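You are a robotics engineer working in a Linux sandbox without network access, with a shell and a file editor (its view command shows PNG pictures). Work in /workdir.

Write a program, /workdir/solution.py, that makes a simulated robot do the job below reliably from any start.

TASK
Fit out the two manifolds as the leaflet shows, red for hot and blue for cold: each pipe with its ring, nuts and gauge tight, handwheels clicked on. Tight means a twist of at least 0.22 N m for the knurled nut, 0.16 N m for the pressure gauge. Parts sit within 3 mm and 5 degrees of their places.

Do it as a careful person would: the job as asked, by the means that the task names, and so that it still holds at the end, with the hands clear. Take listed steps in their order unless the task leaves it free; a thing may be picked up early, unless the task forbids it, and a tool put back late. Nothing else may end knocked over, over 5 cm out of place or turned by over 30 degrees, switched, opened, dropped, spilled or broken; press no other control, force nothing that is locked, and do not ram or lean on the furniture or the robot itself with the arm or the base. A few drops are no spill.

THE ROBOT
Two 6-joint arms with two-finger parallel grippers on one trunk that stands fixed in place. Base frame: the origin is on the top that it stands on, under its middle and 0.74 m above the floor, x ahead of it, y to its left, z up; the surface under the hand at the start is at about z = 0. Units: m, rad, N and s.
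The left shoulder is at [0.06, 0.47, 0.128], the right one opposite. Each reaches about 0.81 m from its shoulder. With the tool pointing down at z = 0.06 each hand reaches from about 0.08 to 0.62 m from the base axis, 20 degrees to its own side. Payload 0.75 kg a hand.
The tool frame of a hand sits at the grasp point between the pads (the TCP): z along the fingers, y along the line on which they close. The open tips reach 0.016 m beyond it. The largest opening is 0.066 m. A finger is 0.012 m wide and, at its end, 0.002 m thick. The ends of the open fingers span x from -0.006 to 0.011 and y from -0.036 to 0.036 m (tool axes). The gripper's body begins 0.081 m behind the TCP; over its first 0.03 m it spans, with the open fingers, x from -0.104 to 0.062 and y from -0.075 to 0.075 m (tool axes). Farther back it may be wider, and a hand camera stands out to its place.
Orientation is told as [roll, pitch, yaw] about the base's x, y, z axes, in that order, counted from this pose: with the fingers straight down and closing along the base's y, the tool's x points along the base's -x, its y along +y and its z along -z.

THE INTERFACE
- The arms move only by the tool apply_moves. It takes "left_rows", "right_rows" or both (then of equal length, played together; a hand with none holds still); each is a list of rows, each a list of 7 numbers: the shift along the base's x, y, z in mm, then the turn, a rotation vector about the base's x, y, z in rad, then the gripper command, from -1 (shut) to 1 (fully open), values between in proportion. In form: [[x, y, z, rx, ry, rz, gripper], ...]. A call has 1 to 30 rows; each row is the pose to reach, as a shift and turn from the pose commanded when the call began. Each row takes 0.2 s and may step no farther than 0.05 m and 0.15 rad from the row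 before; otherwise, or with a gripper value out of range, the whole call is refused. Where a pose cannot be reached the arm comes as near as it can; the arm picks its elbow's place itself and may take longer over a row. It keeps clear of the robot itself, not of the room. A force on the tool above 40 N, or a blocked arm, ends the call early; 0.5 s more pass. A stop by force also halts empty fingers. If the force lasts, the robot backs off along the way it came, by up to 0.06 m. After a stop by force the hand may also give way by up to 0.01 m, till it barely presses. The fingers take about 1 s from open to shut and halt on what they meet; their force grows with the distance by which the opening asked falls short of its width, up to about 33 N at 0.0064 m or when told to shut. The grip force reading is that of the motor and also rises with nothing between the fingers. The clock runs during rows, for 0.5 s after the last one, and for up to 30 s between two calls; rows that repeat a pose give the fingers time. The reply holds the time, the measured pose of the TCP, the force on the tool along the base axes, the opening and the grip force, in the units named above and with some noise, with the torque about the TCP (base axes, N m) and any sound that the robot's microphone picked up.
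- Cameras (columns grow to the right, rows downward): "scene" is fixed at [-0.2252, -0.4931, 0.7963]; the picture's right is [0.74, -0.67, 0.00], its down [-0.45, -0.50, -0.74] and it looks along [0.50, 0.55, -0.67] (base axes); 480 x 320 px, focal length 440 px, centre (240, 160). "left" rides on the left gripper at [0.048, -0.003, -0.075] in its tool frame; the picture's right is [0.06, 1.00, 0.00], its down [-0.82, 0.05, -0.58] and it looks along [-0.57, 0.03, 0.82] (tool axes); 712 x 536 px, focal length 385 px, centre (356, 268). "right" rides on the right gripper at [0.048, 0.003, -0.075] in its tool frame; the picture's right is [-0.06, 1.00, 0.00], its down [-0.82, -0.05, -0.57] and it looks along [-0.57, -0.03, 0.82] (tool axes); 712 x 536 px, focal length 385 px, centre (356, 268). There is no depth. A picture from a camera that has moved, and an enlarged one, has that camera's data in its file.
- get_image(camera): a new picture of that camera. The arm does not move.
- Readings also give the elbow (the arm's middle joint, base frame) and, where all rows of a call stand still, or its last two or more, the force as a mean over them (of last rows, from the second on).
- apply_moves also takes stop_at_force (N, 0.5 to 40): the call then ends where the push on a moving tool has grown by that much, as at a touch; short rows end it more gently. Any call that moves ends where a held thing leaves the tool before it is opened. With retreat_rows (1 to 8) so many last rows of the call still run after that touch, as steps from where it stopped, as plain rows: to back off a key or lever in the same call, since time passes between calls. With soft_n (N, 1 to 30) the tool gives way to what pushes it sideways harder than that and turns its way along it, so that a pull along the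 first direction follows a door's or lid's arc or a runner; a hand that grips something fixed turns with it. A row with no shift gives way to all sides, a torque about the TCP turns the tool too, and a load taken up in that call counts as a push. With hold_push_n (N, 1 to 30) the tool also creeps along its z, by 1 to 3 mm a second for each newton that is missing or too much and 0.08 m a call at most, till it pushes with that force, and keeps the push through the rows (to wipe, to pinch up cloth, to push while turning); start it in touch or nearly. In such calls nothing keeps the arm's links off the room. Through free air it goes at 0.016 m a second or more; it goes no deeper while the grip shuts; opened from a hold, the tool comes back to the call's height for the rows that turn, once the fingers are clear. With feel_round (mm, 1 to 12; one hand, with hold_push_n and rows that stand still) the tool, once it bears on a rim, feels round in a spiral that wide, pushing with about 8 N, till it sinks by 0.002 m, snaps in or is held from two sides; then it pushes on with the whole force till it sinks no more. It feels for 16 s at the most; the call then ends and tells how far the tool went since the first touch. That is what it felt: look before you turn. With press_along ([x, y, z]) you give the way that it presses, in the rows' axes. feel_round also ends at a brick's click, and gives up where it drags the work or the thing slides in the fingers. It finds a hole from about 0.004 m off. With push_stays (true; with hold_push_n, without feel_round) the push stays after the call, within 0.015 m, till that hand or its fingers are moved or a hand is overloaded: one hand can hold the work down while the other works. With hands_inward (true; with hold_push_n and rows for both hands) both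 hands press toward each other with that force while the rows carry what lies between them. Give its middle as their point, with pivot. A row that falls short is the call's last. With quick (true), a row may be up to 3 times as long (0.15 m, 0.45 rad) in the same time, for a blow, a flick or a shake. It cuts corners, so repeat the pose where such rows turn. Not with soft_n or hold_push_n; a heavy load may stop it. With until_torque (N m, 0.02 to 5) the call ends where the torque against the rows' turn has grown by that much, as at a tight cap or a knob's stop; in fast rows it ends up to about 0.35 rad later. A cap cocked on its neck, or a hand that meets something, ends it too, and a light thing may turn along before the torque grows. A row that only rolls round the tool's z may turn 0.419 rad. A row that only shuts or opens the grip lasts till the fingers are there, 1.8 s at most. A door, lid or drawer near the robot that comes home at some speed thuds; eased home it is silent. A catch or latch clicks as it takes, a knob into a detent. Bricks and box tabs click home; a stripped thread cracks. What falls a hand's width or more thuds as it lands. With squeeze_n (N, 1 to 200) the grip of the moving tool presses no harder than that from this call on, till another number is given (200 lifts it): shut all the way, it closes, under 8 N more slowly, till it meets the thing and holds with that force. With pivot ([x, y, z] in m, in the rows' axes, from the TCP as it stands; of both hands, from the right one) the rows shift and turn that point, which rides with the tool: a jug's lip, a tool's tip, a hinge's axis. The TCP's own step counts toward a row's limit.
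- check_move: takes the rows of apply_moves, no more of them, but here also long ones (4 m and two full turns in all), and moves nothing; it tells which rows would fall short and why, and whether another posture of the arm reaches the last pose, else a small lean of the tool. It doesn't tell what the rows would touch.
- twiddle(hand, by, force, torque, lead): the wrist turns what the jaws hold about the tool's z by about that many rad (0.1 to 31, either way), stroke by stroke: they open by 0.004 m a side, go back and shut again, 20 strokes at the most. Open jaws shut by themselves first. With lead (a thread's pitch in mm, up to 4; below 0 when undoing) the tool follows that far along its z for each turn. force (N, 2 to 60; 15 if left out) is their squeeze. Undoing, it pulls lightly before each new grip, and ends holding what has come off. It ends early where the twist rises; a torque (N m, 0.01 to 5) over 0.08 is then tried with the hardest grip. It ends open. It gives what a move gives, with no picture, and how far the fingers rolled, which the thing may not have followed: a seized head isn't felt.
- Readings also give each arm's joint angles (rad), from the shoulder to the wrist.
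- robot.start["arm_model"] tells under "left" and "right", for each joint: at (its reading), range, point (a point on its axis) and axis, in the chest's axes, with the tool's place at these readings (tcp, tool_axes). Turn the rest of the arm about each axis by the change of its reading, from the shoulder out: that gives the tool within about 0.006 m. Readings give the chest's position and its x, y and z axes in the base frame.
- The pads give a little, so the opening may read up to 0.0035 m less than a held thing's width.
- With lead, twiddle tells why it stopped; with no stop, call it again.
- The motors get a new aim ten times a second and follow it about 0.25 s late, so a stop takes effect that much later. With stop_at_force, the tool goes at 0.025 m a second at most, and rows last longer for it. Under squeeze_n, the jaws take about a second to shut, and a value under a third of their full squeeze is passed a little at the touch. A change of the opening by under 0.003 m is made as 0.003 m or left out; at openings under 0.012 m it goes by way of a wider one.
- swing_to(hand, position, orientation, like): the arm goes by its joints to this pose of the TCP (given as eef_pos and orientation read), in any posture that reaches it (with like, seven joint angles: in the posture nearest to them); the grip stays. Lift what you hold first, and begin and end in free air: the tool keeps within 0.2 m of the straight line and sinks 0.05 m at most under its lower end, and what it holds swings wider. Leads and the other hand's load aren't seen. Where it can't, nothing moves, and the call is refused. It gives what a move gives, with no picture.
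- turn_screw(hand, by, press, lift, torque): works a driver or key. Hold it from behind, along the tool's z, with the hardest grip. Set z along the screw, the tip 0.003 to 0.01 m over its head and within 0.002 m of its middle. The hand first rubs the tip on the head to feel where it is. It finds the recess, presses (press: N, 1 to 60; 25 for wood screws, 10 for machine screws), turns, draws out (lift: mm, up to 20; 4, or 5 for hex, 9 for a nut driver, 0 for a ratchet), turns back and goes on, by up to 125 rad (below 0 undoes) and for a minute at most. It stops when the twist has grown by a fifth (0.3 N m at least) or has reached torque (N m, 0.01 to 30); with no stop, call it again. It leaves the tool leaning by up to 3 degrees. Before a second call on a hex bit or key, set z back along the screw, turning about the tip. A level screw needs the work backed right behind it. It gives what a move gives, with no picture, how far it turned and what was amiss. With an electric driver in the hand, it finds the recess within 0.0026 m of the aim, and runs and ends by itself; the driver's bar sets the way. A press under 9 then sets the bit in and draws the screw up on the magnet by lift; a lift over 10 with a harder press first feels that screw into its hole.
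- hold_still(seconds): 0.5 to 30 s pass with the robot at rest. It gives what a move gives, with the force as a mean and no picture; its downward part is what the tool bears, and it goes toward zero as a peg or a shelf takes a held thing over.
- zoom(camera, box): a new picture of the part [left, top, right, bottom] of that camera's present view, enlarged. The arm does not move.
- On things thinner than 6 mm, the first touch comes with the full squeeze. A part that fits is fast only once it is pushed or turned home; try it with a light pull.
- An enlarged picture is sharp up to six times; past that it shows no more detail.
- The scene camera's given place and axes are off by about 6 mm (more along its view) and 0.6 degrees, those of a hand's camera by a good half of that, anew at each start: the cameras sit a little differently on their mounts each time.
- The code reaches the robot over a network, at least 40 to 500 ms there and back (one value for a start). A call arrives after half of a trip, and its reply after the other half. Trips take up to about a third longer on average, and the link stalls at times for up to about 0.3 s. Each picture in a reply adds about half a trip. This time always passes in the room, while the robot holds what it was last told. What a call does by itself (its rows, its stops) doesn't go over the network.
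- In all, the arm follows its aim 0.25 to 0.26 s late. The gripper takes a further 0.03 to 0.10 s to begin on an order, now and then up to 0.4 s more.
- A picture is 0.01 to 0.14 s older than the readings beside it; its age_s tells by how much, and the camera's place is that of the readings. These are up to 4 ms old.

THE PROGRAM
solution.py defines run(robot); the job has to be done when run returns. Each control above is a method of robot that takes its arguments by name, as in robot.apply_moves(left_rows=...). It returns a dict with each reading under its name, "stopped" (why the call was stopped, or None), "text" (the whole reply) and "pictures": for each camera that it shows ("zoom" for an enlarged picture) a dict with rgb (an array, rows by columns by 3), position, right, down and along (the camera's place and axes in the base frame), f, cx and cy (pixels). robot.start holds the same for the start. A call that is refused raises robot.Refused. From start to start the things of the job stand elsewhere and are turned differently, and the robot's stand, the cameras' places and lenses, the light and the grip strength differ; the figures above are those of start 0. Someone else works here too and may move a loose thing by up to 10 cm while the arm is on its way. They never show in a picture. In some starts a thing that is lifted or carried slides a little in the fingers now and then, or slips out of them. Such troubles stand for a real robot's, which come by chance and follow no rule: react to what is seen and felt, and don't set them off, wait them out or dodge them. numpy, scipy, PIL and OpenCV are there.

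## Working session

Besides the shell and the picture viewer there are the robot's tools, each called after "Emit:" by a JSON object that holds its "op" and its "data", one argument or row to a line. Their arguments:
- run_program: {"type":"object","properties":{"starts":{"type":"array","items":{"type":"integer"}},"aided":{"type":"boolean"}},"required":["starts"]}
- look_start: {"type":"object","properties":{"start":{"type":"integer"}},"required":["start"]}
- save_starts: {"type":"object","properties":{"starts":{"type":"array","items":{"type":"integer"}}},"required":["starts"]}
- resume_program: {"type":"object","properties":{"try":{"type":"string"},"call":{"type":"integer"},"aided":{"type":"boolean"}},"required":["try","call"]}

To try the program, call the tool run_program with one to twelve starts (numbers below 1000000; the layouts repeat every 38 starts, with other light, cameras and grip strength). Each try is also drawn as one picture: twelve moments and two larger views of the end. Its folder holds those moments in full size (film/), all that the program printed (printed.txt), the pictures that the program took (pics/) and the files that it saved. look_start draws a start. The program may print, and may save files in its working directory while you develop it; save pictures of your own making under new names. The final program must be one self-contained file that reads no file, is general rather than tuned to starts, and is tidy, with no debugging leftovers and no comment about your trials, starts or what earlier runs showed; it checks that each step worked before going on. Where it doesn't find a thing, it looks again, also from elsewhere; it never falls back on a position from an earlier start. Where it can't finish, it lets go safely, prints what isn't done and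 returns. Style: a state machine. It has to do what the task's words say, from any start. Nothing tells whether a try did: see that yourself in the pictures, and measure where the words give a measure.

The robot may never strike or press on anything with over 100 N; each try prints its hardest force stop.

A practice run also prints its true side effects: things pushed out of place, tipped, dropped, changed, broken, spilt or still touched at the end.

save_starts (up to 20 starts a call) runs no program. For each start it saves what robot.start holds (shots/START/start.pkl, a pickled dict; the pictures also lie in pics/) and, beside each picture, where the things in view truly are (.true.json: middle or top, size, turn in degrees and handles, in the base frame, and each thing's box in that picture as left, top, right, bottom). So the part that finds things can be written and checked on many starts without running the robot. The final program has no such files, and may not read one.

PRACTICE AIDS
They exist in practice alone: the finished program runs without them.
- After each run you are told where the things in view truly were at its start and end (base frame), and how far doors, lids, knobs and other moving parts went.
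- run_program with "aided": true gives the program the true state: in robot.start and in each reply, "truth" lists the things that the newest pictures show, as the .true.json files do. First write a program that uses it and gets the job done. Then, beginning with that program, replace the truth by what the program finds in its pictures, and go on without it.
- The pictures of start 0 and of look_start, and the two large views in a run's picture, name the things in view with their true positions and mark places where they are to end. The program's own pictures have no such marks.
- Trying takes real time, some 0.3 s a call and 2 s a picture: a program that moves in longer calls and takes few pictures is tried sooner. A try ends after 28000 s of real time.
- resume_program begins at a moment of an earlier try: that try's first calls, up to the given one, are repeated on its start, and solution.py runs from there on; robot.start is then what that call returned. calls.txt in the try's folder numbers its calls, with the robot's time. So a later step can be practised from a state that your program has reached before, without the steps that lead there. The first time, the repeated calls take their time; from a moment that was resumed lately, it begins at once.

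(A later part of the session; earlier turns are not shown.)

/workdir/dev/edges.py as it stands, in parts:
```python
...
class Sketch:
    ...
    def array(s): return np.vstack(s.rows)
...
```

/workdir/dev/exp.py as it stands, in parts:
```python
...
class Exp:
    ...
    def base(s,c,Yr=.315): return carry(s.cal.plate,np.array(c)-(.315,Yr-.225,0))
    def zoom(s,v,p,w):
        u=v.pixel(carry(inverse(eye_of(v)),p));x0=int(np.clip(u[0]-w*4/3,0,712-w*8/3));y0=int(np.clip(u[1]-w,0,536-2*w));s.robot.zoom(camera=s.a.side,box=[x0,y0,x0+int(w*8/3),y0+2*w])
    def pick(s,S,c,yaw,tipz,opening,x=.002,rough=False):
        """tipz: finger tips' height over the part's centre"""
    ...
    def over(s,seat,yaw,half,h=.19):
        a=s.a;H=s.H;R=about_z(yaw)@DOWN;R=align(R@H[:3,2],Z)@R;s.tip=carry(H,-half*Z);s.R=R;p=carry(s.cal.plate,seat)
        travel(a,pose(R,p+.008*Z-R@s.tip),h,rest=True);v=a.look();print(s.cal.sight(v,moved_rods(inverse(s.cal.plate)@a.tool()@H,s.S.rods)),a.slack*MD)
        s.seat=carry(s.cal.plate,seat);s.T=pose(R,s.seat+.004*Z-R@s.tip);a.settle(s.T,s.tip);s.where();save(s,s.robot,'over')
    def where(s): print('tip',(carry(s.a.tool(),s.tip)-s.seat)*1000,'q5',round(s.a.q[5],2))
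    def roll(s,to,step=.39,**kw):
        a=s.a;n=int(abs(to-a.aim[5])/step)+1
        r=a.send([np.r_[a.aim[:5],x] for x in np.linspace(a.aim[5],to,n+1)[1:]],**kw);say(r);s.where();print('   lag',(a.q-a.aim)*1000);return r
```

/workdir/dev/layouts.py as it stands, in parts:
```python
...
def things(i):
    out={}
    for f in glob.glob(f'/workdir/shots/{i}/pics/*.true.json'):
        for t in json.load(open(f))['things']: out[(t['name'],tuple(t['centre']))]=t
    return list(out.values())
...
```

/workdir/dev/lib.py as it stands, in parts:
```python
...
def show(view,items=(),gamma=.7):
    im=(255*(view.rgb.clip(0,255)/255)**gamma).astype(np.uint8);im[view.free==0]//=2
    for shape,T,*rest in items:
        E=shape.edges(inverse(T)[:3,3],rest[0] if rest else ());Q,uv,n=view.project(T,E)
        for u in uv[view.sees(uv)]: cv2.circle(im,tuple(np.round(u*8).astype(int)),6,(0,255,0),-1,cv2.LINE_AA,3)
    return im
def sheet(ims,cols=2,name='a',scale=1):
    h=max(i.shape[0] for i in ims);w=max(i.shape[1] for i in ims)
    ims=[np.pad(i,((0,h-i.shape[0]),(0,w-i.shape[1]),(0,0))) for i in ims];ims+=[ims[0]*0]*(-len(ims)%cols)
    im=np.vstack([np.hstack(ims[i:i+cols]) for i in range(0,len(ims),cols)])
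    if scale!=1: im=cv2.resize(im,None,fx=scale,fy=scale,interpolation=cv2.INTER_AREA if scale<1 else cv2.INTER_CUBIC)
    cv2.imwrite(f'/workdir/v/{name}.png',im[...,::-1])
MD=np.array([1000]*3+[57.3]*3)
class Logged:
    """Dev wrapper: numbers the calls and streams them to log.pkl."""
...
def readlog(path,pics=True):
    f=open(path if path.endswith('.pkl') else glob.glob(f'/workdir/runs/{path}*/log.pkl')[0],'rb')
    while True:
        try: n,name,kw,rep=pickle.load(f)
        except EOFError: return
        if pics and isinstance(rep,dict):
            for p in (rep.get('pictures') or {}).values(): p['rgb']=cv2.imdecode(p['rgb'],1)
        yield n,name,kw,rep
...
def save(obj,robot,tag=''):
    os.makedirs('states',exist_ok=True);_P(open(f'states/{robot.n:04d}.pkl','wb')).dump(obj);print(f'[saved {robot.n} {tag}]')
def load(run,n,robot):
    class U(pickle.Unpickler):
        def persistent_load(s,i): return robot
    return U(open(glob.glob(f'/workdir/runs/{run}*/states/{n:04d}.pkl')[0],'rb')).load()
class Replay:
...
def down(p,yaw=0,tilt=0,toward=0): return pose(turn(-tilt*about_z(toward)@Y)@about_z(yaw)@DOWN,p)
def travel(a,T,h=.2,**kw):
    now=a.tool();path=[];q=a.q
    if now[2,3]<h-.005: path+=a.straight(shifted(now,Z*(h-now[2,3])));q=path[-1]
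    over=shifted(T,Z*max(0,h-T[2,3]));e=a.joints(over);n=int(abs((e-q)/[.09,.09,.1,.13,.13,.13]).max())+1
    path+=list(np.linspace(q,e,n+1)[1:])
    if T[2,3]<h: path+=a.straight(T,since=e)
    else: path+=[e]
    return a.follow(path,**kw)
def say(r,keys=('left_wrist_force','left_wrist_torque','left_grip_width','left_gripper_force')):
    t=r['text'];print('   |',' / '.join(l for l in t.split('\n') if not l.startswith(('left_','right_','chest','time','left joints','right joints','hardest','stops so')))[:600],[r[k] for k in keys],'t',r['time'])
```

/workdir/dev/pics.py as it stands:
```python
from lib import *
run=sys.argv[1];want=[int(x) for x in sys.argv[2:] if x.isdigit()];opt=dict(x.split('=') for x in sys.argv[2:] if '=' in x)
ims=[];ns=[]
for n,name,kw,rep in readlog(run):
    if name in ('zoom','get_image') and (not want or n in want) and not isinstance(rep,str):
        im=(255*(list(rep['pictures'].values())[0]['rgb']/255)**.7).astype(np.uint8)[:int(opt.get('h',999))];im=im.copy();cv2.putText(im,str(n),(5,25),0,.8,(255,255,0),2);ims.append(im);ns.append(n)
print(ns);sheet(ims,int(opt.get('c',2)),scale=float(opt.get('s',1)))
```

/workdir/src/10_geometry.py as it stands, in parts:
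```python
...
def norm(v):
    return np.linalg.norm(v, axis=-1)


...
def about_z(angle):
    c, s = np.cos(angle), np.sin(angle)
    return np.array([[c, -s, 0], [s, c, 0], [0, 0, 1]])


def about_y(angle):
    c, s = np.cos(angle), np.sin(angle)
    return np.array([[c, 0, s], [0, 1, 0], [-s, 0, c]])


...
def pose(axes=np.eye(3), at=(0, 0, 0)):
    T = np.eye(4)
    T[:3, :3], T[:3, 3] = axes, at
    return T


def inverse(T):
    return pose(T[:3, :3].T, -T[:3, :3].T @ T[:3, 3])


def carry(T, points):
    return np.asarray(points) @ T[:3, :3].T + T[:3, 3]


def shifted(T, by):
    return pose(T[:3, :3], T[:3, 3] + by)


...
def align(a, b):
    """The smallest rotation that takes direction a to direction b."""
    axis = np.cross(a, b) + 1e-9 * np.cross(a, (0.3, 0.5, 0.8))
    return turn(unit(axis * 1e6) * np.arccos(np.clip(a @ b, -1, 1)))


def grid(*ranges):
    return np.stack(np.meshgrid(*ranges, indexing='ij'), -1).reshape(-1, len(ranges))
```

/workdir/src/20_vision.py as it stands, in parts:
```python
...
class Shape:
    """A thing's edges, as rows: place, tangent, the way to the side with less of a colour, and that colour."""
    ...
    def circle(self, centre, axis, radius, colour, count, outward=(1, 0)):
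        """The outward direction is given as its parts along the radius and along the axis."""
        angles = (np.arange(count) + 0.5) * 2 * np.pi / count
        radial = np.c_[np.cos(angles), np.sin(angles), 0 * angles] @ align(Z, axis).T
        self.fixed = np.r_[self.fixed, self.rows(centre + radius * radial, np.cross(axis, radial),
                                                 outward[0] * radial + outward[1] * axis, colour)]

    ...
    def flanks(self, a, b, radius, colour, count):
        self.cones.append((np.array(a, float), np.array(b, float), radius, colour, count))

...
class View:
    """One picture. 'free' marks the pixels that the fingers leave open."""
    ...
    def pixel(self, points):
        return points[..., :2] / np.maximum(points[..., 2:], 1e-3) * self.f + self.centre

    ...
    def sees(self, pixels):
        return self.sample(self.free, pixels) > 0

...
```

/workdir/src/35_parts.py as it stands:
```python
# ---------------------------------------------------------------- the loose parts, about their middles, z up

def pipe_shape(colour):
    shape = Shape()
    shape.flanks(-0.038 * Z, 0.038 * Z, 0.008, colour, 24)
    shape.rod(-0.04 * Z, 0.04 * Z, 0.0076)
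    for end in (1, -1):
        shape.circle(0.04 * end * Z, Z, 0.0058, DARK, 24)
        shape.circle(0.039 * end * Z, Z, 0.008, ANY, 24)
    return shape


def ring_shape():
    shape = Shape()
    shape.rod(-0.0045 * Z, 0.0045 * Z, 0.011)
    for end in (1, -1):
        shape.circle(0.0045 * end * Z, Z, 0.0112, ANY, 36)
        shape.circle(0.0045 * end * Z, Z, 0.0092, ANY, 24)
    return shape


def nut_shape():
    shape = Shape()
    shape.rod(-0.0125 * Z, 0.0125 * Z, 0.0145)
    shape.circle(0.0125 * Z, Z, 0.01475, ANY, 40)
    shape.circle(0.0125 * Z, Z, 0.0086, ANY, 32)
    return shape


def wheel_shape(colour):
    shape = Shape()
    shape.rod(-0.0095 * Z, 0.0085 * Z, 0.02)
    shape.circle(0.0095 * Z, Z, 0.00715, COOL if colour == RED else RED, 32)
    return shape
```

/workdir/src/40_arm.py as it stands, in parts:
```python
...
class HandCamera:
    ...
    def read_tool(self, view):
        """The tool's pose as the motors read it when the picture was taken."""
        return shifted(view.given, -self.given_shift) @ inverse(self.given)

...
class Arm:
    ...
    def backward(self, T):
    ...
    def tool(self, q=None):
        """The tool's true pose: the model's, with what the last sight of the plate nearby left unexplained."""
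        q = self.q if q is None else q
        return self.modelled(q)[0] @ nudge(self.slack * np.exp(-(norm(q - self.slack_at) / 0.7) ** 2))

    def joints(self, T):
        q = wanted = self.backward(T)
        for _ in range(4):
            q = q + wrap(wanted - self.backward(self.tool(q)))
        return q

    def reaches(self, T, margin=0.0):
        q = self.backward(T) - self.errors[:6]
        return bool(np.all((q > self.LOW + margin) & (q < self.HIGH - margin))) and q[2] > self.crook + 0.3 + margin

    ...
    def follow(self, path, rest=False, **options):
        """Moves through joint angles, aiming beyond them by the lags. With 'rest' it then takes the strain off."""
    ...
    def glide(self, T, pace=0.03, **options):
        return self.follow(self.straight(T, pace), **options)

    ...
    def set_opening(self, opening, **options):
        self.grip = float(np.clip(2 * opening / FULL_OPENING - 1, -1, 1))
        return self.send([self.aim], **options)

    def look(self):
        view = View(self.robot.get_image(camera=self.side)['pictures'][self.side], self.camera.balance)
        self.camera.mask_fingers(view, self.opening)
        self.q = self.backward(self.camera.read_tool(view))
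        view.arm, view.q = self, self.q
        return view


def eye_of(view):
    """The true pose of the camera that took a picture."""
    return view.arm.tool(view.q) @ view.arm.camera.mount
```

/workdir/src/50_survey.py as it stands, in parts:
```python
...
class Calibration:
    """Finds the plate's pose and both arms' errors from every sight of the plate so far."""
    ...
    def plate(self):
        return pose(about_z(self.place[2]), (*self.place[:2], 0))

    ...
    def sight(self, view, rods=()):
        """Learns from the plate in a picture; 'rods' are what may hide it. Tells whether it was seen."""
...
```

View /workdir/v/a.png

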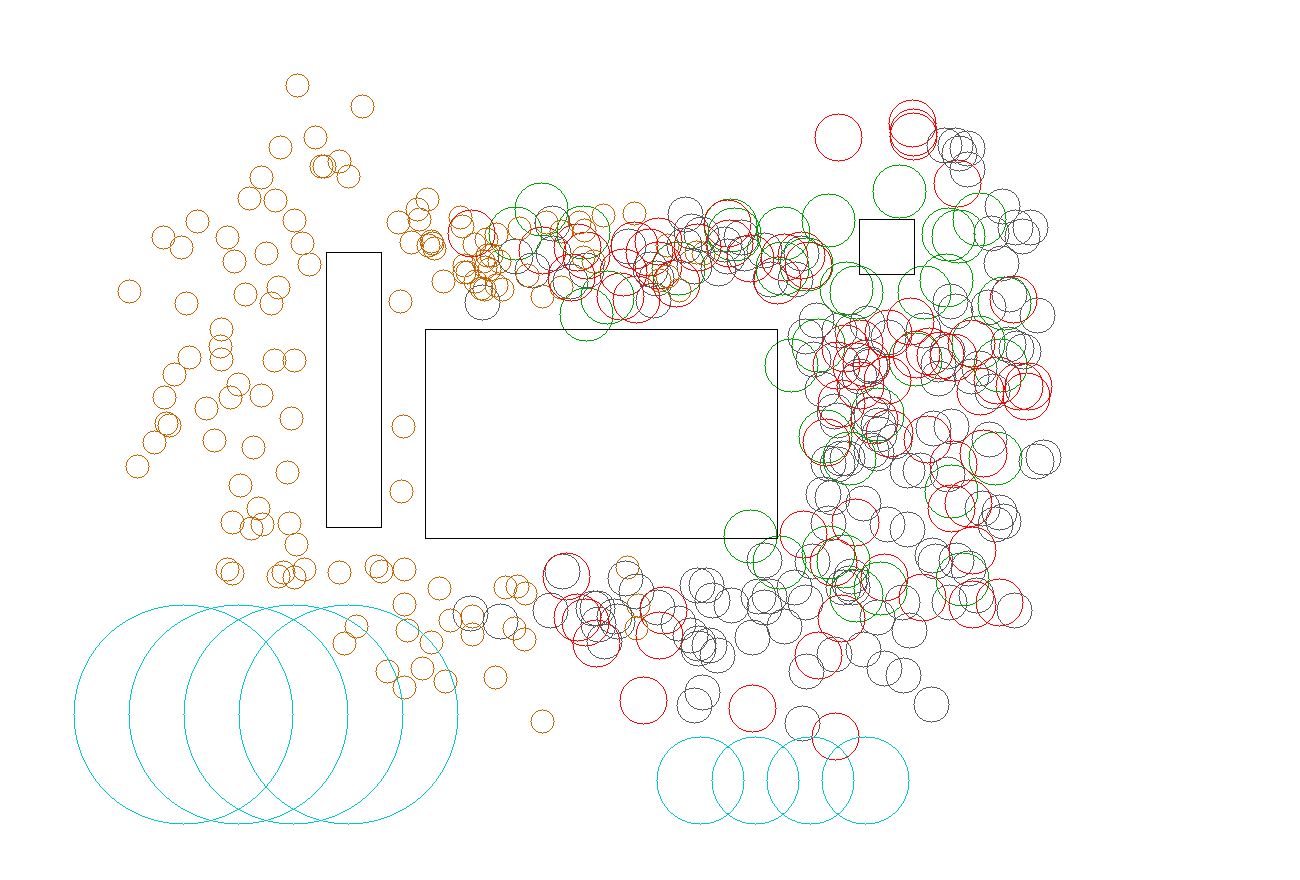

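```bash
cd /workdir/dev; python pics.py 018 58 59 c=2; python - <<'E'
from lib import *
for n,name,kw,rep in readlog('018',False):
    if n>=54: print(n,name,kw if name!='apply_moves' else '', [ (t['centre'],t['tilt'],t['foot_top_z']) for t in rep.get('truth',[]) if 'gauge' in t['name']])
from layouts import things
for i in (23,36,27): print([t for t in things(i) if 'gauge' in t['name']])
E
```

```text
[58, 59]
54 apply_moves  [([0.312, -0.114, 0.019], 0, [0.0, 0.038])]
55 get_image {'camera': 'left'} [([0.312, -0.114, 0.019], 0, [0.0, 0.038])]
56 zoom {'camera': 'left', 'box': [222, 10, 515, 230]} [([0.312, -0.114, 0.019], 0, [0.0, 0.038])]
57 apply_moves  [([0.312, -0.114, 0.019], 0, [0.0, 0.038])]
58 get_image {'camera': 'left'} [([0.312, -0.114, 0.019], 0, [0.0, 0.038])]
59 zoom {'camera': 'left', 'box': [212, 38, 505, 258]} [([0.312, -0.114, 0.019], 0, [0.0, 0.038])]
[{'name': 'pressure gauge', 'centre': [0.447, 0.017, 0.021], 'size': [0.05, 0.05, 0.038], 'yaw': -9.0, 'tilt': 54, 'foot_top_z': [-0.018, 0.059]}]
[{'name': 'pressure gauge', 'centre': [0.292, -0.136, 0.031], 'size': [0.05, 0.05, 0.038], 'yaw': -153.0, 'tilt': 130, 'foot_top_z': [-0.008, 0.07]}]
[{'name': 'pressure gauge', 'centre': [0.221, 0.104, 0.031], 'size': [0.05, 0.05, 0.038], 'yaw': 97.0, 'tilt': 0, 'foot_top_z': [0.012, 0.05]}]
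```

View /workdir/v/a.png

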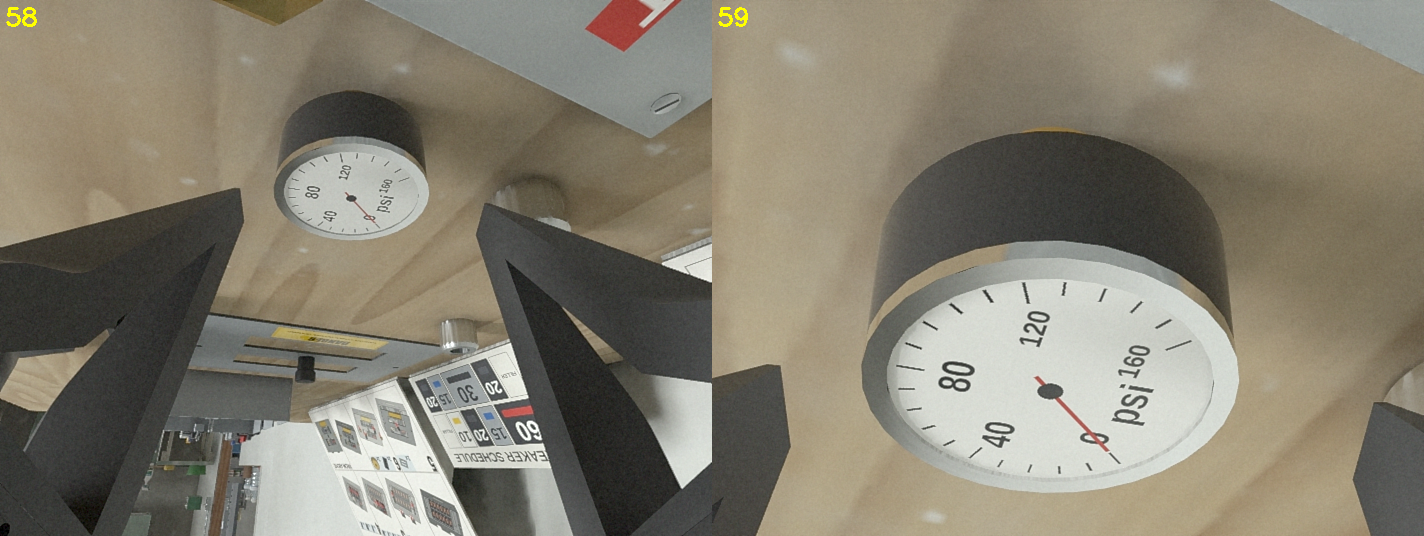

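```bash
cd /workdir/dev; ls ../shots/36/pics; python - <<'E'
from lib import *
ims=[]
for i in (23,36):
    st=pickle.load(open(f'/workdir/shots/{i}/start.pkl','rb'))
    print(i,st['right_eef_pos'],st['left_eef_pos'])
    for cam in ('scene','right','left'):
        tr=json.load(open(glob.glob(f'/workdir/shots/{i}/pics/*{cam}.true.json')[0]))['things']
        for t in tr:
            if 'gauge' in t['name']:
                b=t.get('box') or t.get('box_px');print(i,cam,t)
                im=st['pictures'][cam]['rgb'];b=[v for k,v in t.items() if 'box' in k][0]
                cx,cy=int((b[0]+b[2])/2),int((b[1]+b[3])/2);r=50
                c=np.pad(im,((r,r),(r,r),(0,0)))[cy:cy+2*r,cx:cx+2*r]
                ims.append(cv2.resize((255*(c/255)**.7).astype(np.uint8),None,fx=4,fy=4,interpolation=cv2.INTER_CUBIC))
sheet(ims,4)
E
```

```text
000_left.json
000_left.png
000_left.true.json
000_right.json
000_right.png
000_right.true.json
000_scene.json
000_scene.png
000_scene.true.json
23 [0.3004, -0.47, 0.3264] [0.3385, 0.4729, 0.33]
23 scene {'name': 'pressure gauge', 'centre': [0.447, 0.017, 0.021], 'size': [0.05, 0.05, 0.038], 'yaw': -9.0, 'tilt': 54, 'foot_top_z': [-0.018, 0.059], 'box': [270, 170, 289, 189]}
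23 right {'name': 'pressure gauge', 'centre': [0.447, 0.017, 0.021], 'size': [0.05, 0.05, 0.038], 'yaw': -9.0, 'tilt': 54, 'foot_top_z': [-0.018, 0.059]}Traceback (most recent call last):
  File "<stdin>", line 11, in <module>
IndexError: list index out of range
```

View /workdir/v/a.png

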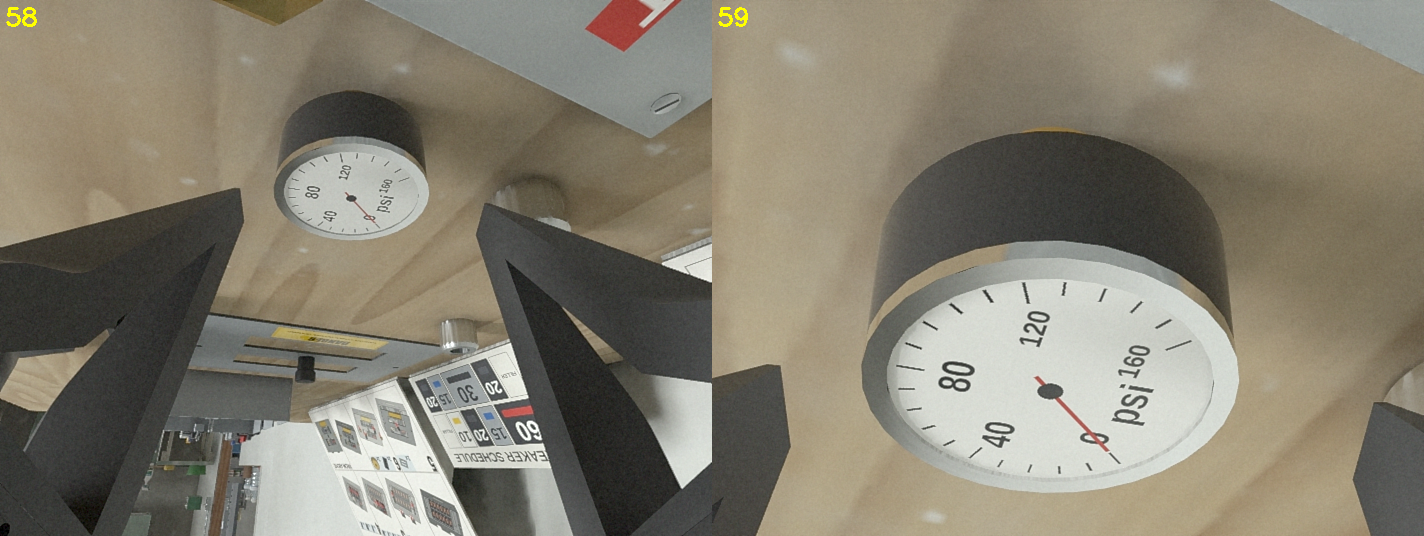

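```bash
cd /workdir/dev; python - <<'E'
from lib import *
ims=[]
for i in (23,36):
    st=pickle.load(open(f'/workdir/shots/{i}/start.pkl','rb'))
    print(i,st['right_eef_pos'],st['left_eef_pos'])
    for cam in ('scene','right','left'):
        tr=json.load(open(glob.glob(f'/workdir/shots/{i}/pics/*{cam}.true.json')[0]))['things']
        for t in tr:
            if 'gauge' in t['name'] and 'box' in t:
                print(i,cam,t)
                im=st['pictures'][cam]['rgb'];b=t['box']
                cx,cy=int((b[0]+b[2])/2),int((b[1]+b[3])/2);r=60
                c=np.pad(im,((r,r),(r,r),(0,0)))[cy:cy+2*r,cx:cx+2*r]
                ims.append(cv2.resize((255*(c/255)**.7).astype(np.uint8),None,fx=4,fy=4,interpolation=cv2.INTER_CUBIC))
sheet(ims,3)
E
```

```text
23 [0.3004, -0.47, 0.3264] [0.3385, 0.4729, 0.33]
23 scene {'name': 'pressure gauge', 'centre': [0.447, 0.017, 0.021], 'size': [0.05, 0.05, 0.038], 'yaw': -9.0, 'tilt': 54, 'foot_top_z': [-0.018, 0.059], 'box': [270, 170, 289, 189]}
36 [0.2883, -0.0357, 0.2498] [0.3381, 0.2466, 0.2518]
36 scene {'name': 'pressure gauge', 'centre': [0.292, -0.136, 0.031], 'size': [0.05, 0.05, 0.038], 'yaw': -153.0, 'tilt': 130, 'foot_top_z': [-0.008, 0.07], 'box': [267, 222, 283, 242]}
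36 right {'name': 'pressure gauge', 'centre': [0.292, -0.136, 0.031], 'size': [0.05, 0.05, 0.038], 'yaw': -153.0, 'tilt': 130, 'foot_top_z': [-0.008, 0.07], 'box': [164, 64, 243, 146]}
```

View /workdir/v/a.png

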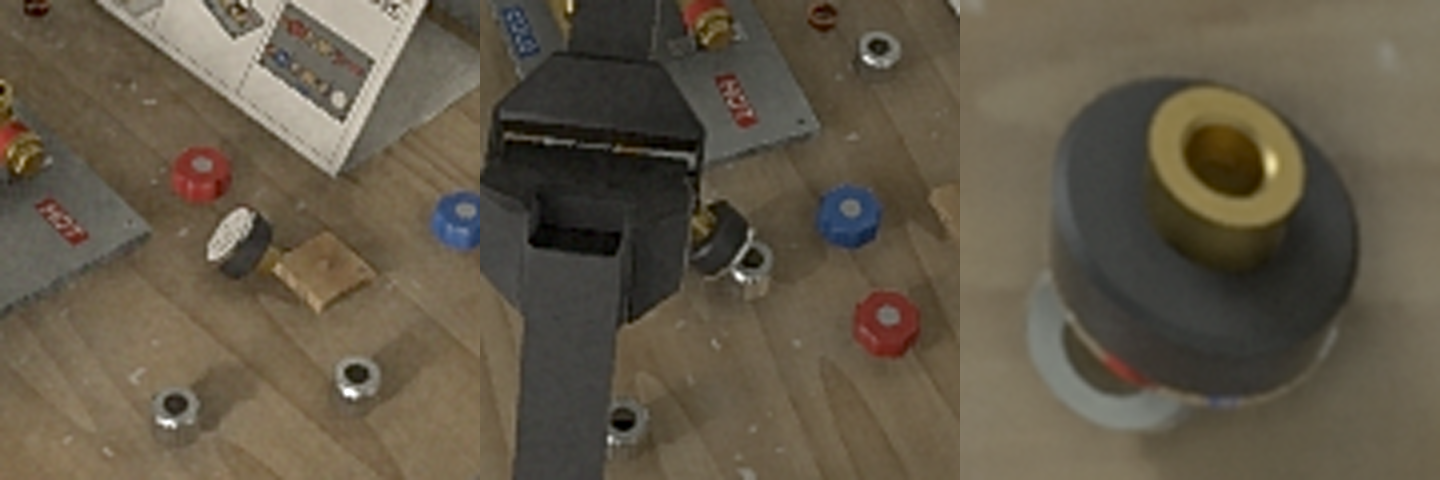

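```bash
cd /workdir/dev; python - <<'E'
from exp import *
import __main__
r=Replay('018',58);e=load('018',59,r);a=e.a
v=View(r.last['pictures']['left']);q=a.backward(a.camera.read_tool(v));E=a.tool(q)@a.camera.mount
n,_,_,rep=next(r.it);z=View(rep['pictures']['zoom'])
c=e.base((.312,-.114,.019));T=inverse(E)@pose(at=c)
S=Shape();S.circle(.019*Z,Z,.0215,LIGHT,40);S.circle(.019*Z,Z,.0245,ANY,40)
# fit each circle: radius,height with common xy
def circ(r,h,col,lo=0,hi=360):
    s=Shape();s.circle(h*Z,Z,r,col,72);return s
ims=[]
im=show(z)
for r_,h,col in ((.0215,.019,(255,0,0)),(.025,.019,(0,255,0)),(.025,.015,(0,0,255)),(.0245,-.003,(255,255,0)),(.01,-.019,(255,0,255))):
    for p in z.pixel(carry(T,circ(r_,h,0).fixed[:,:3])): cv2.circle(im,tuple(np.round(p*8).astype(int)),8,col,-1,cv2.LINE_AA,3)
print(z.pixel(carry(T,.0185*Z)),inverse(T)[:3,3])
sheet([im],1,scale=1.5)
E
```

```text
[359.08 371.78] [-0.04  0.09  0.1 ]
```

View /workdir/v/a.png

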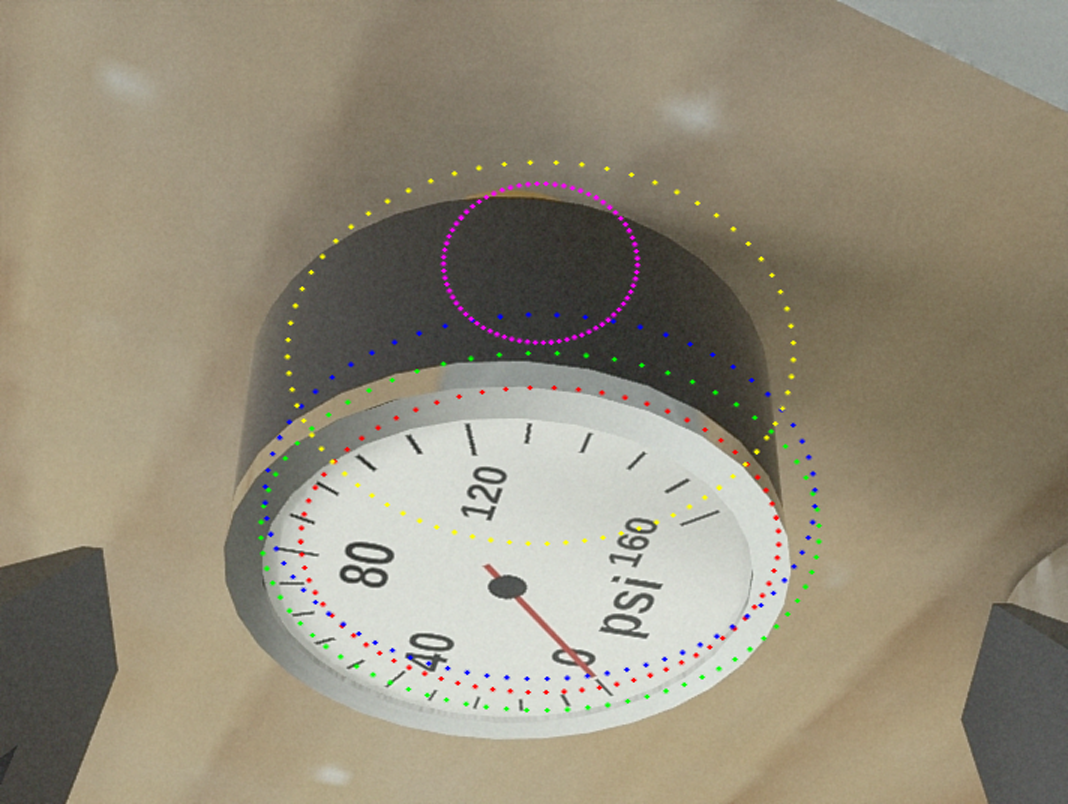

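```bash
cd /workdir/dev; cat > g1.py <<'E'
from exp import *
r=Replay('018',58);e=load('018',59,r);a=e.a
v=View(r.last['pictures']['left']);q=a.backward(a.camera.read_tool(v));E=a.tool(q)@a.camera.mount
n,_,_,rep=next(r.it);z=View(rep['pictures']['zoom'])
c=e.base((.312,-.114,.019));T=inverse(E)@pose(at=c)
from scipy.optimize import least_squares
# hand-picked pixels (1.5x picture) on circles
P={'bez_out':[(224,575),(790,572),(510,738),(510,387),(300,690),(700,697)],'dial':[(263,575),(510,418),(752,575)],'bez_low':[(510,361),(400,376),(650,379)],'case_low':[(510,197),(350,232),(700,251)],'hub':[(507,587)]}
def res(x,pr=0):
    W=T@pose(at=x[:3]);o=inverse(W);out=[]
    for k,(rr,h) in dict(bez_out=(.025,.019),dial=(x[3],.019),bez_low=(.025,x[4]),case_low=(x[5],x[6]),hub=(0,x[7])).items():
        d=z.ray(np.array(P[k])/1.5)@o[:3,:3].T;p=o[:3,3]+d*((h-o[2,3])/d[:,2])[:,None]
        out+=list(norm(p[:,:2])-rr) if k!='hub' else list(p[0,:2])
    return np.array(out)*1000
s=least_squares(res,[0,0,0,.0215,.016,.0245,-.002,.018]);print(s.x*1000,s.fun)
E
python g1.py
```

```text
[-3.01 -0.18  4.54 21.57 16.36 26.61  0.89 18.13] [-0.22 -0.23 -0.51 -0.08  0.85  0.08 -0.17  0.22 -0.05 -0.14 -0.42  0.6   0.04 -0.14  0.1  -0.01 -0.  ]
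```

```bash
cd /workdir; cat >> src/35_parts.py <<'E'
def gauge_shape():
    shape = Shape()
    shape.rod(-0.001 * Z, 0.019 * Z, 0.0245)
    shape.circle(0.019 * Z, Z, 0.025, ANY, 48)
    shape.circle(0.019 * Z, Z, 0.0215, ANY, 40)
    shape.circle(0.018 * Z, Z, 0.0018, DARK, 12)
    shape.circle(-0.001 * Z, Z, 0.025, DARK, 48)
    shape.flanks(0.0 * Z, 0.015 * Z, 0.025, DARK, 6)
    return shape


E
cat > solution.py <<'E'
import sys;sys.path.insert(0,'/workdir/dev')
from exp import *
def run(robot):
    robot=Logged(robot,59);e=load('018_start0',59,robot);a=e.a;cal=e.cal;S=gauge_shape();near=(.3,0,.05)
    c=e.base((.312,-.114,.019));h=np.arctan2(c[1]-.47,c[0]-.06);a.grip=1
    v=a.look();E=eye_of(v);f=v.fit(S,inverse(E)@pose(at=c),np.diag([.004,.004,.002,.005,.005,0]),(16,12,10,8,6,4,3,2,2));W=E@f.T;print('fit',f.share,f.found,gap(pose(at=c),W)*MD)
    W=pose(at=W[:3,3]);R=down(c,h,.45,h)[:3,:3];G=pose(R,W[:3,3]+.006*Z-R@[.003,0,.011])
    a.glide(shifted(G,-.03*R[:,2]));v=a.look();a.glide(G,.008);print('at',gap(G,a.tool())*MD);say(a.set_opening(0));H=inverse(a.tool())@W
    say(a.glide(shifted(a.tool(),.07*Z),rest=True));v=a.look();e.zoom(v,(a.tool()@H)[:3,3],160)
    f=v.fit(S,inverse(a.camera.mount)@H,np.diag([.002,.002,.002,.03,.03,0]));H2=a.camera.mount@f.T;print('inhand',f.share,gap(H,H2)*MD);H=H2;e.H=H;save(e,robot,'tilted held')
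    p=e.base((.143,.104,.019));h2=np.arctan2(p[1]-.47,p[0]-.06);R=down(p,h2,.45,h2)[:3,:3];R=align(R@H[:3,2],Z)@R;G=pose(R,p-R@H[:3,3])
    travel(a,shifted(G,.012*Z),.15,rest=True);cal.sight(a.look());print(e.tr('pressure gauge',near))
    for dz in (.004,0,-.002):
        say(a.glide(shifted(G,dz*Z),.004));a.look();print(gap(G,a.tool())*MD,e.tr('pressure gauge',near))
    a.set_opening(.066);a.glide(shifted(a.tool(),-.04*R[:,2]));a.look();t=e.tr('pressure gauge',near);print(t)
    e.pick(S,e.base(t[0]),-1.2,.0,.066,.003)
    e.over((-.046,-.115,.0784),-1.2,.019,.14)
    for dz in (0,-.003,-.006,-.009):
        say(a.glide(shifted(e.T,(dz-.004)*Z),.004));e.where();a.look();print(e.tr('pressure gauge',near))
        save(e,robot)
E
```

```text
(no output)
```

Emit:
{"op": "resume_program", "data": {
  "try": "018_start0",
  "call": 59,
  "aided": true
}}

```text
start 0: the program ran to its end; ended at 148 s after 40 calls; force stops 0; side effects: man gauge is still touched; picture: runs/019_start0/film.png
truly, at the start (base frame, m): pipe stub middle [0.265, 0.315, 0.044], turned -90.0 degrees; copper ring middle [0.214, 0.367, 0.005], turned -176.0 degrees; pipe stub middle [0.385, 0.315, 0.044], turned -90.0 degrees; copper ring middle [0.262, 0.271, 0.005], turned -174.0 degrees; pipe stub middle [0.445, 0.315, 0.044], turned -90.0 degrees; copper ring middle [0.099, 0.284, 0.005], turned 104.0 degrees; pipe stub middle [0.325, 0.315, 0.044], turned -90.0 degrees; copper ring middle [0.499, 0.126, 0.005], turned -166.0 degrees; knurled nut middle [0.114, -0.122, 0.013], turned -5.0 degrees; knurled nut middle [0.409, -0.127, 0.013], turned -133.0 degrees; knurled nut middle [0.167, -0.053, 0.013], turned -20.0 degrees; knurled nut middle [0.494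, -0.293, 0.013], turned 101.0 degrees; valve handwheel middle [0.143, 0.104, 0.01], turned 97.0 degrees; valve handwheel middle [0.451, 0.021, 0.01], turned -101.0 degrees; pressure gauge middle [0.312, -0.114, 0.019], turned 99.0 degrees; subpanel cover middle [0.403, -0.46, 0.016], turned -180.0 degrees
truly, at the end (base frame, m): pipe stub middle [0.265, 0.315, 0.044], turned -90.0 degrees; copper ring middle [0.214, 0.367, 0.005], turned -176.0 degrees; pipe stub middle [0.385, 0.315, 0.044], turned -90.0 degrees; copper ring middle [0.262, 0.271, 0.005], turned -174.0 degrees; copper ring middle [0.099, 0.284, 0.005], turned 104.0 degrees; pipe stub middle [0.325, 0.315, 0.044], turned -90.0 degrees; knurled nut middle [0.114, -0.122, 0.013], turned -5.0 degrees; knurled nut middle [0.409, -0.127, 0.013], turned -133.0 degrees; knurled nut middle [0.167, -0.053, 0.013], turned -20.0 degrees; knurled nut middle [0.494, -0.293, 0.013], turned 101.0 degrees; valve handwheel middle [0.361, 0.19, 0.09], turned 158.0 degrees; valve handwheel middle [0.451, 0.021, 0.01], turned -101.0 degrees; pressure gauge middle [0.269, -0.025, 0.092], turned 88.0 degrees; cable entry middle [0.225, -0.34, 0.017], turned -90.0 degrees; subpanel cover middle [0.403, -0.46, 0.016], turned -180.0 degrees; leaflet middle [0.634, 0.071, 0.133], turned -93.0 degrees
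fit 0.8225806451612904 102 [-2.69 -1.21  3.16  0.1   0.    0.  ]
at [ 1.51  0.82 -0.02 -0.23  0.21  0.07]
   |  [[-4.6, 11.4, 1.5], [-0.04, -0.07, -0.02], 0.0485, 32.7] t 101.4
   |  [[-0.6, 1.5, -6.2], [-0.26, -0.22, -0.02], 0.0485, 33.3] t 103.7
inhand 0.8888888888888888 [-0.59  0.5   0.81 -0.06  0.08 -0.  ]
[saved 67 tilted held]
([0.145, 0.101, 0.033], [0.013, 0.052], 'yaw', 89.0, 'tilt', 1)
   |  [[1.5, -0.9, 6.7], [0.31, 0.18, -0.03], 0.0485, 32.7] t 112.6
[-0.59  0.48 -3.09 -0.12  0.45  0.4 ] ([0.146, 0.103, 0.02], [0.001, 0.04], 'yaw', 89.0, 'tilt', 1)
   |  [[-0.9, 0.9, 10.9], [0.45, 0.09, -0.1], 0.0485, 32.8] t 114.3
[-0.83 -0.08 -1.96  0.03  0.2  -0.03] ([0.146, 0.102, 0.019], [0.0, 0.038], 'yaw', 89.0, 'tilt', 0)
   |  [[0.2, -0.6, 11.5], [0.48, 0.23, 0.03], 0.0485, 32.9] t 116.0
[-3.62 -0.17 -0.64  0.06 -0.81  0.03] ([0.147, 0.098, 0.019], [0.0, 0.039], 'yaw', 89.0, 'tilt', 1)
([0.147, 0.098, 0.019], [0.0, 0.038], 'yaw', 89.0, 'tilt', 0)
fit 0.8067226890756303 96 [-0.83  1.15  2.22  0.02 -0.    0.  ]
at [-0.74  0.81 -0.19 -0.01 -0.17 -0.04]
[saved 82 before grip]
   |  [[-1.0, 6.0, 4.4], [-0.35, -0.04, 0.01], 0.0485, 32.8] t 130.3
   |  [[-0.7, 4.6, -6.8], [-0.35, -0.06, 0.01], 0.0485, 33.1] t 132.5
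inhand 0.7446808510638298 [ 0.77  0.73 -0.45  0.01 -0.32  0.  ] [ 3.96  0.   15.83] [  0.11  -0.29 -57.3 ]
[saved 86 held]
True [ 0.61  0.58  0.67 -0.01  0.05  0.03]
tip [ 0.2  -0.5   4.28] q5 0.1
[saved 91 over]
   |  [[-0.2, -1.2, 8.3], [0.13, -0.27, -0.02], 0.0485, 32.9] t 142.9
tip [-0.37  0.4  -3.46] q5 0.1
([0.269, -0.025, 0.092], [0.073, 0.111], 'yaw', 88.0, 'tilt', 0)
[saved 93 ]
   |  [[10.5, -23.2, 1.3], [0.45, -0.05, -0.01], 0.0485, 32.6] t 144.5
tip [-0.15  0.44 -3.27] q5 0.1
([0.269, -0.025, 0.092], [0.073, 0.111], 'yaw', 88.0, 'tilt', 0)
[saved 95 ]
   |  [[11.4, -23.3, 7.5], [0.6, 0.19, 0.0], 0.0485, 32.7] t 146.1
tip [-0.18  0.09 -3.31] q5 0.1
([0.269, -0.025, 0.092], [0.073, 0.111], 'yaw', 88.0, 'tilt', 0)
[saved 97 ]
   |  [[3.1, -7.0, 21.8], [0.7, 0.17, -0.01], 0.0485, 32.6] t 147.9
tip [-0.33 -0.18 -3.52] q5 0.1
([0.269, -0.025, 0.092], [0.073, 0.111], 'yaw', 88.0, 'tilt', 0)
[saved 99 ]
```

```bash
cd /workdir; cat > solution.py <<'E'
import sys;sys.path.insert(0,'/workdir/dev')
from exp import *
def run(robot):
    robot=Logged(robot,93);e=load('019_start0',93,robot);a=e.a;cal=e.cal;near=(.3,0,.05)
    def truth(): a.look();print('   T',e.tr('pressure gauge',near))
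    a.set_opening(.066);R=lambda yaw:about_z(yaw)@DOWN
    def at(q5,z,x=0):
        q=a.joints(pose(R(-1.2),e.seat+Z*z));q[5]=q5;return q
    z=.092-.0784+.016+.002
    for k in range(6):
        a.set_opening(.066)
        a.follow([at(a.q[5],z)]);e.roll(-2.8);a.follow([at(-2.8,z)]);print('off',(a.tool()[:3,3]-e.seat)*1000)
        say(a.set_opening(0,squeeze_n=12))
        r=e.roll(2.8,.39,until_torque=.1);truth();save(e,robot)
        if r['stopped']: break
        z-=.0015
E
```

```text
(no output)
```

Emit:
{"op": "resume_program", "data": {
  "try": "019_start0",
  "call": 93,
  "aided": true
}}

```text
start 0: the program ran to its end; ended at 203 s after 29 calls; force stops 0; side effects: man gauge is still touched; picture: runs/020_start0/film.png
truly, at the start (base frame, m): pipe stub middle [0.265, 0.315, 0.044], turned -90.0 degrees; copper ring middle [0.214, 0.367, 0.005], turned -176.0 degrees; pipe stub middle [0.385, 0.315, 0.044], turned -90.0 degrees; copper ring middle [0.262, 0.271, 0.005], turned -174.0 degrees; pipe stub middle [0.445, 0.315, 0.044], turned -90.0 degrees; copper ring middle [0.099, 0.284, 0.005], turned 104.0 degrees; pipe stub middle [0.325, 0.315, 0.044], turned -90.0 degrees; copper ring middle [0.499, 0.126, 0.005], turned -166.0 degrees; knurled nut middle [0.114, -0.122, 0.013], turned -5.0 degrees; knurled nut middle [0.409, -0.127, 0.013], turned -133.0 degrees; knurled nut middle [0.167, -0.053, 0.013], turned -20.0 degrees; knurled nut middle [0.494, -0.293, 0.013], turned 101.0 degrees; valve handwheel middle [0.143, 0.104, 0.01], turned 97.0 degrees; valve handwheel middle [0.451, 0.021, 0.01], turned -101.0 degrees; pressure gauge middle [0.312, -0.114, 0.019], turned 99.0 degrees; subpanel cover middle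 [0.403, -0.46, 0.016], turned -180.0 degrees
truly, at the end (base frame, m): pipe stub middle [0.265, 0.315, 0.044], turned -90.0 degrees; copper ring middle [0.214, 0.367, 0.005], turned -176.0 degrees; pipe stub middle [0.385, 0.315, 0.044], turned -90.0 degrees; copper ring middle [0.262, 0.271, 0.005], turned -174.0 degrees; copper ring middle [0.099, 0.284, 0.005], turned 104.0 degrees; pipe stub middle [0.325, 0.315, 0.044], turned -90.0 degrees; knurled nut middle [0.114, -0.122, 0.013], turned -5.0 degrees; knurled nut middle [0.409, -0.127, 0.013], turned -133.0 degrees; knurled nut middle [0.167, -0.053, 0.013], turned -20.0 degrees; knurled nut middle [0.494, -0.293, 0.013], turned 101.0 degrees; valve handwheel middle [0.361, 0.19, 0.09], turned 158.0 degrees; valve handwheel middle [0.451, 0.021, 0.01], turned -101.0 degrees; pressure gauge middle [0.269, -0.025, 0.087], turned 108.0 degrees; cable entry middle [0.225, -0.34, 0.017], turned -90.0 degrees; subpanel cover middle [0.403, -0.46, 0.016], turned -180.0 degrees; leaflet middle [0.634, 0.071, 0.133], turned -93.0 degrees
   |  [[4.0, -9.4, -0.5], [0.18, 0.15, -0.01], 0.0659, 0.2] t 148.8
tip [ 0.7  -3.49  1.52] q5 -2.79
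   lag [  0.48  46.84 -13.06   2.66  18.23  14.13]
off [-1.28  0.05 27.26]
   |  [[4.3, -8.7, 8.2], [0.34, 0.13, -0.04], 0.0488, 10.0] t 151.9
   |  [[6.2, -17.1, 10.6], [0.46, -0.03, 0.05], 0.049, 10.0] t 158.5
tip [  1.7   -2.47 -12.41] q5 2.79
   lag [ -2.1   26.05 -18.45   7.2    7.95 -12.07]
   T ([0.269, -0.025, 0.091], [0.072, 0.11], 'yaw', 128.0, 'tilt', 0)
[saved 101 ]
   |  [[1.9, -4.8, -4.6], [-0.31, -0.06, -0.02], 0.0659, 0.1] t 164.9
tip [ 1.94 -6.12 -3.59] q5 -2.79
   lag [-0.09 41.98 11.34  4.09 -6.52  5.41]
off [ 0.3  -0.24 30.41]
   |  [[3.8, -8.8, -0.7], [0.06, 0.17, 0.01], 0.049, 10.0] t 168.1
   |  [[5.9, -15.7, 0.6], [0.28, 0.03, 0.05], 0.0488, 9.9] t 174.3
tip [ 2.79 -3.85 -3.07] q5 2.79
   lag [ -0.14  44.14   3.16   4.48  -6.95 -14.74]
   T ([0.269, -0.025, 0.089], [0.07, 0.108], 'yaw', 166.0, 'tilt', 0)
[saved 108 ]
   |  [[-4.4, 9.7, -1.8], [-0.13, 0.04, 0.02], 0.0657, 0.1] t 180.6
tip [ -1.45  -2.94 -16.96] q5 -2.79
   lag [ 0.63 13.8   8.57 -0.   -3.   12.76]
off [ 0.7  -0.85 29.25]
   |  [[1.0, -2.5, -3.3], [-0.15, 0.03, 0.01], 0.0488, 9.1] t 184.1
   |  [[4.9, -11.2, 0.1], [0.2, 0.21, 0.04], 0.0488, 9.7] t 190.2
tip [ 3.69 -4.67  0.11] q5 2.79
   lag [-0.75 40.81  7.12  2.93 -0.86 -7.54]
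   T ([0.269, -0.025, 0.088], [0.069, 0.107], 'yaw', -153.0, 'tilt', 0)
[saved 115 ]
   |  [[2.3, -5.4, 3.4], [0.0, 0.07, -0.01], 0.0657, 0.0] t 196.5
tip [ -0.08  -3.35 -17.45] q5 -2.79
   lag [-0.26 16.23  0.78  1.54  0.75 13.03]
off [ 0.68  0.19 27.12]
   |  [[-2.5, 5.0, -7.7], [-0.45, -0.11, 0.03], 0.0488, 9.8] t 199.6
   | stopped in row 6 (left hand): the torque grew by the amount asked; the commanded pose is now the measured one [[-8.2, 21.5, -4.7], [-0.43, -0.14, -0.16], 0.0486, 9.6] t 202.4
tip [-4.99 -0.01 -4.43] q5 -1.0
   lag [0. 0. 0. 0. 0. 0.]
   T ([0.269, -0.025, 0.087], [0.068, 0.106], 'yaw', 108.0, 'tilt', 0)
[saved 122 ]
```

```bash
cd /workdir
cat > dev/survey0.py <<'E'
from lib import *
def corner(a,q): return a.shoulder+.3*(about_z(q[0])@about_y(q[1]))[:,2]
def lookouts(a):
    s=1 if a.side=='left' else -1;out=[]
    for h,rho,tilt,roll in grid(np.radians([-75,-60,-45,-30,-15,0,15]),[.24,.32,.4,.47],[-.3,0,.3],[-2.6,-1.5,0,1.5,2.6]):
        if s<0 and h>-.2: continue
        R=about_z(s*h)@about_y(-tilt)@about_z(roll)@DOWN;T=pose(R,a.shoulder*(1,1,0)+about_z(s*h)@(rho,0,.28))
        if not a.reaches(T,.1): continue
        q=a.backward(T)
        if s*(corner(a,q)-a.shoulder)[1]>.1 or norm(carry(T,(0,0,-.1))[:2])<.2 or norm(T[:2,3])<.17: continue
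        out.append(q)
    return out
def quality(a,q,view,cells):
    E=a.tool(q)@a.camera.mount;p=carry(inverse(E),cells);d=norm(p)
    return view.sees(view.pixel(p))*(p[:,2]>.05)*np.clip(.4/d,0,1)*(E[2,3]/d)**2
def go(a,q):
    now=a.tool();path=[];q0=a.q
    n=int(abs((q-q0)/[.09,.09,.1,.13,.13,.13]).max())+1
    return a.follow(list(np.linspace(q0,q,n+1)[1:])+[q],rest=True)
def run(robot):
    robot=Logged(robot);arms=[Arm(robot,s) for s in ('left','right')];cal=Calibration(arms);L,Rt=arms
    def park(a):
        s=1 if a.side=='left' else -1;go(a,a.joints(down(a.shoulder*(1,1,0)+(.28,-s*.03,.3))))
    park(Rt);go(L,L.joints(down((.24,.2,.3))));v=L.look();print('first',cal.sight(v),cal.place)
    cells=grid(np.arange(0,.72,.02),np.arange(-.5,.8,.02),[0]);need=np.exp(-(norm(cells-cal.plate[:3,3])/.45)**4)
    need[np.all(abs(carry(inverse(cal.plate),cells)[:,:2])<PLATE_HALF,1)]*=1.5
    need*=1-.6*quality(L,v.q,v,cells)
    for a,count in ((L,7),(Rt,5)):
        if a is Rt: park(L);v=Rt.look()
        qs=lookouts(a);Q=np.array([quality(a,q,v,cells) for q in qs])
        for k in range(count):
            gain=Q@need*(1-.03*abs(np.array(qs)-a.q).sum(1));i=gain.argmax();r=go(a,qs[i]);v=a.look();ok=cal.sight(v)
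            print(a.side,robot.n,qs[i],round(gain[i]),ok,a.slack*MD,r['stopped']);need*=1-.6*Q[i]
    park(Rt);save((arms,cal),robot)
E
cat > solution.py <<'E'
import sys;sys.path.insert(0,'/workdir/dev')
from survey0 import run
E
cd dev; python - <<'E'
from layouts import *
for i in range(38):
    T=things(i);print(i,[t['centre'][1] for t in T if t['name']=='pipe stub'][:1],end='; ')
E
```

```text
0 [0.315]; 1 [0.315]; 2 [0.415]; 3 [0.315]; 4 [0.365]; 5 [0.465]; 6 [0.365]; 7 [0.415]; 8 [0.365]; 9 [0.365]; 10 [0.365]; 11 [0.415]; 12 [0.365]; 13 [0.365]; 14 [0.365]; 15 [0.365]; 16 [0.365]; 17 [0.365]; 18 [0.365]; 19 [0.315]; 20 [0.365]; 21 [0.315]; 22 [0.315]; 23 [0.465]; 24 [0.315]; 25 [0.465]; 26 [0.315]; 27 [0.465]; 28 [0.365]; 29 [0.365]; 30 [0.365]; 31 [0.365]; 32 [0.365]; 33 [0.365]; 34 [0.415]; 35 [0.365]; 36 [0.315]; 37 [0.315]; 
```

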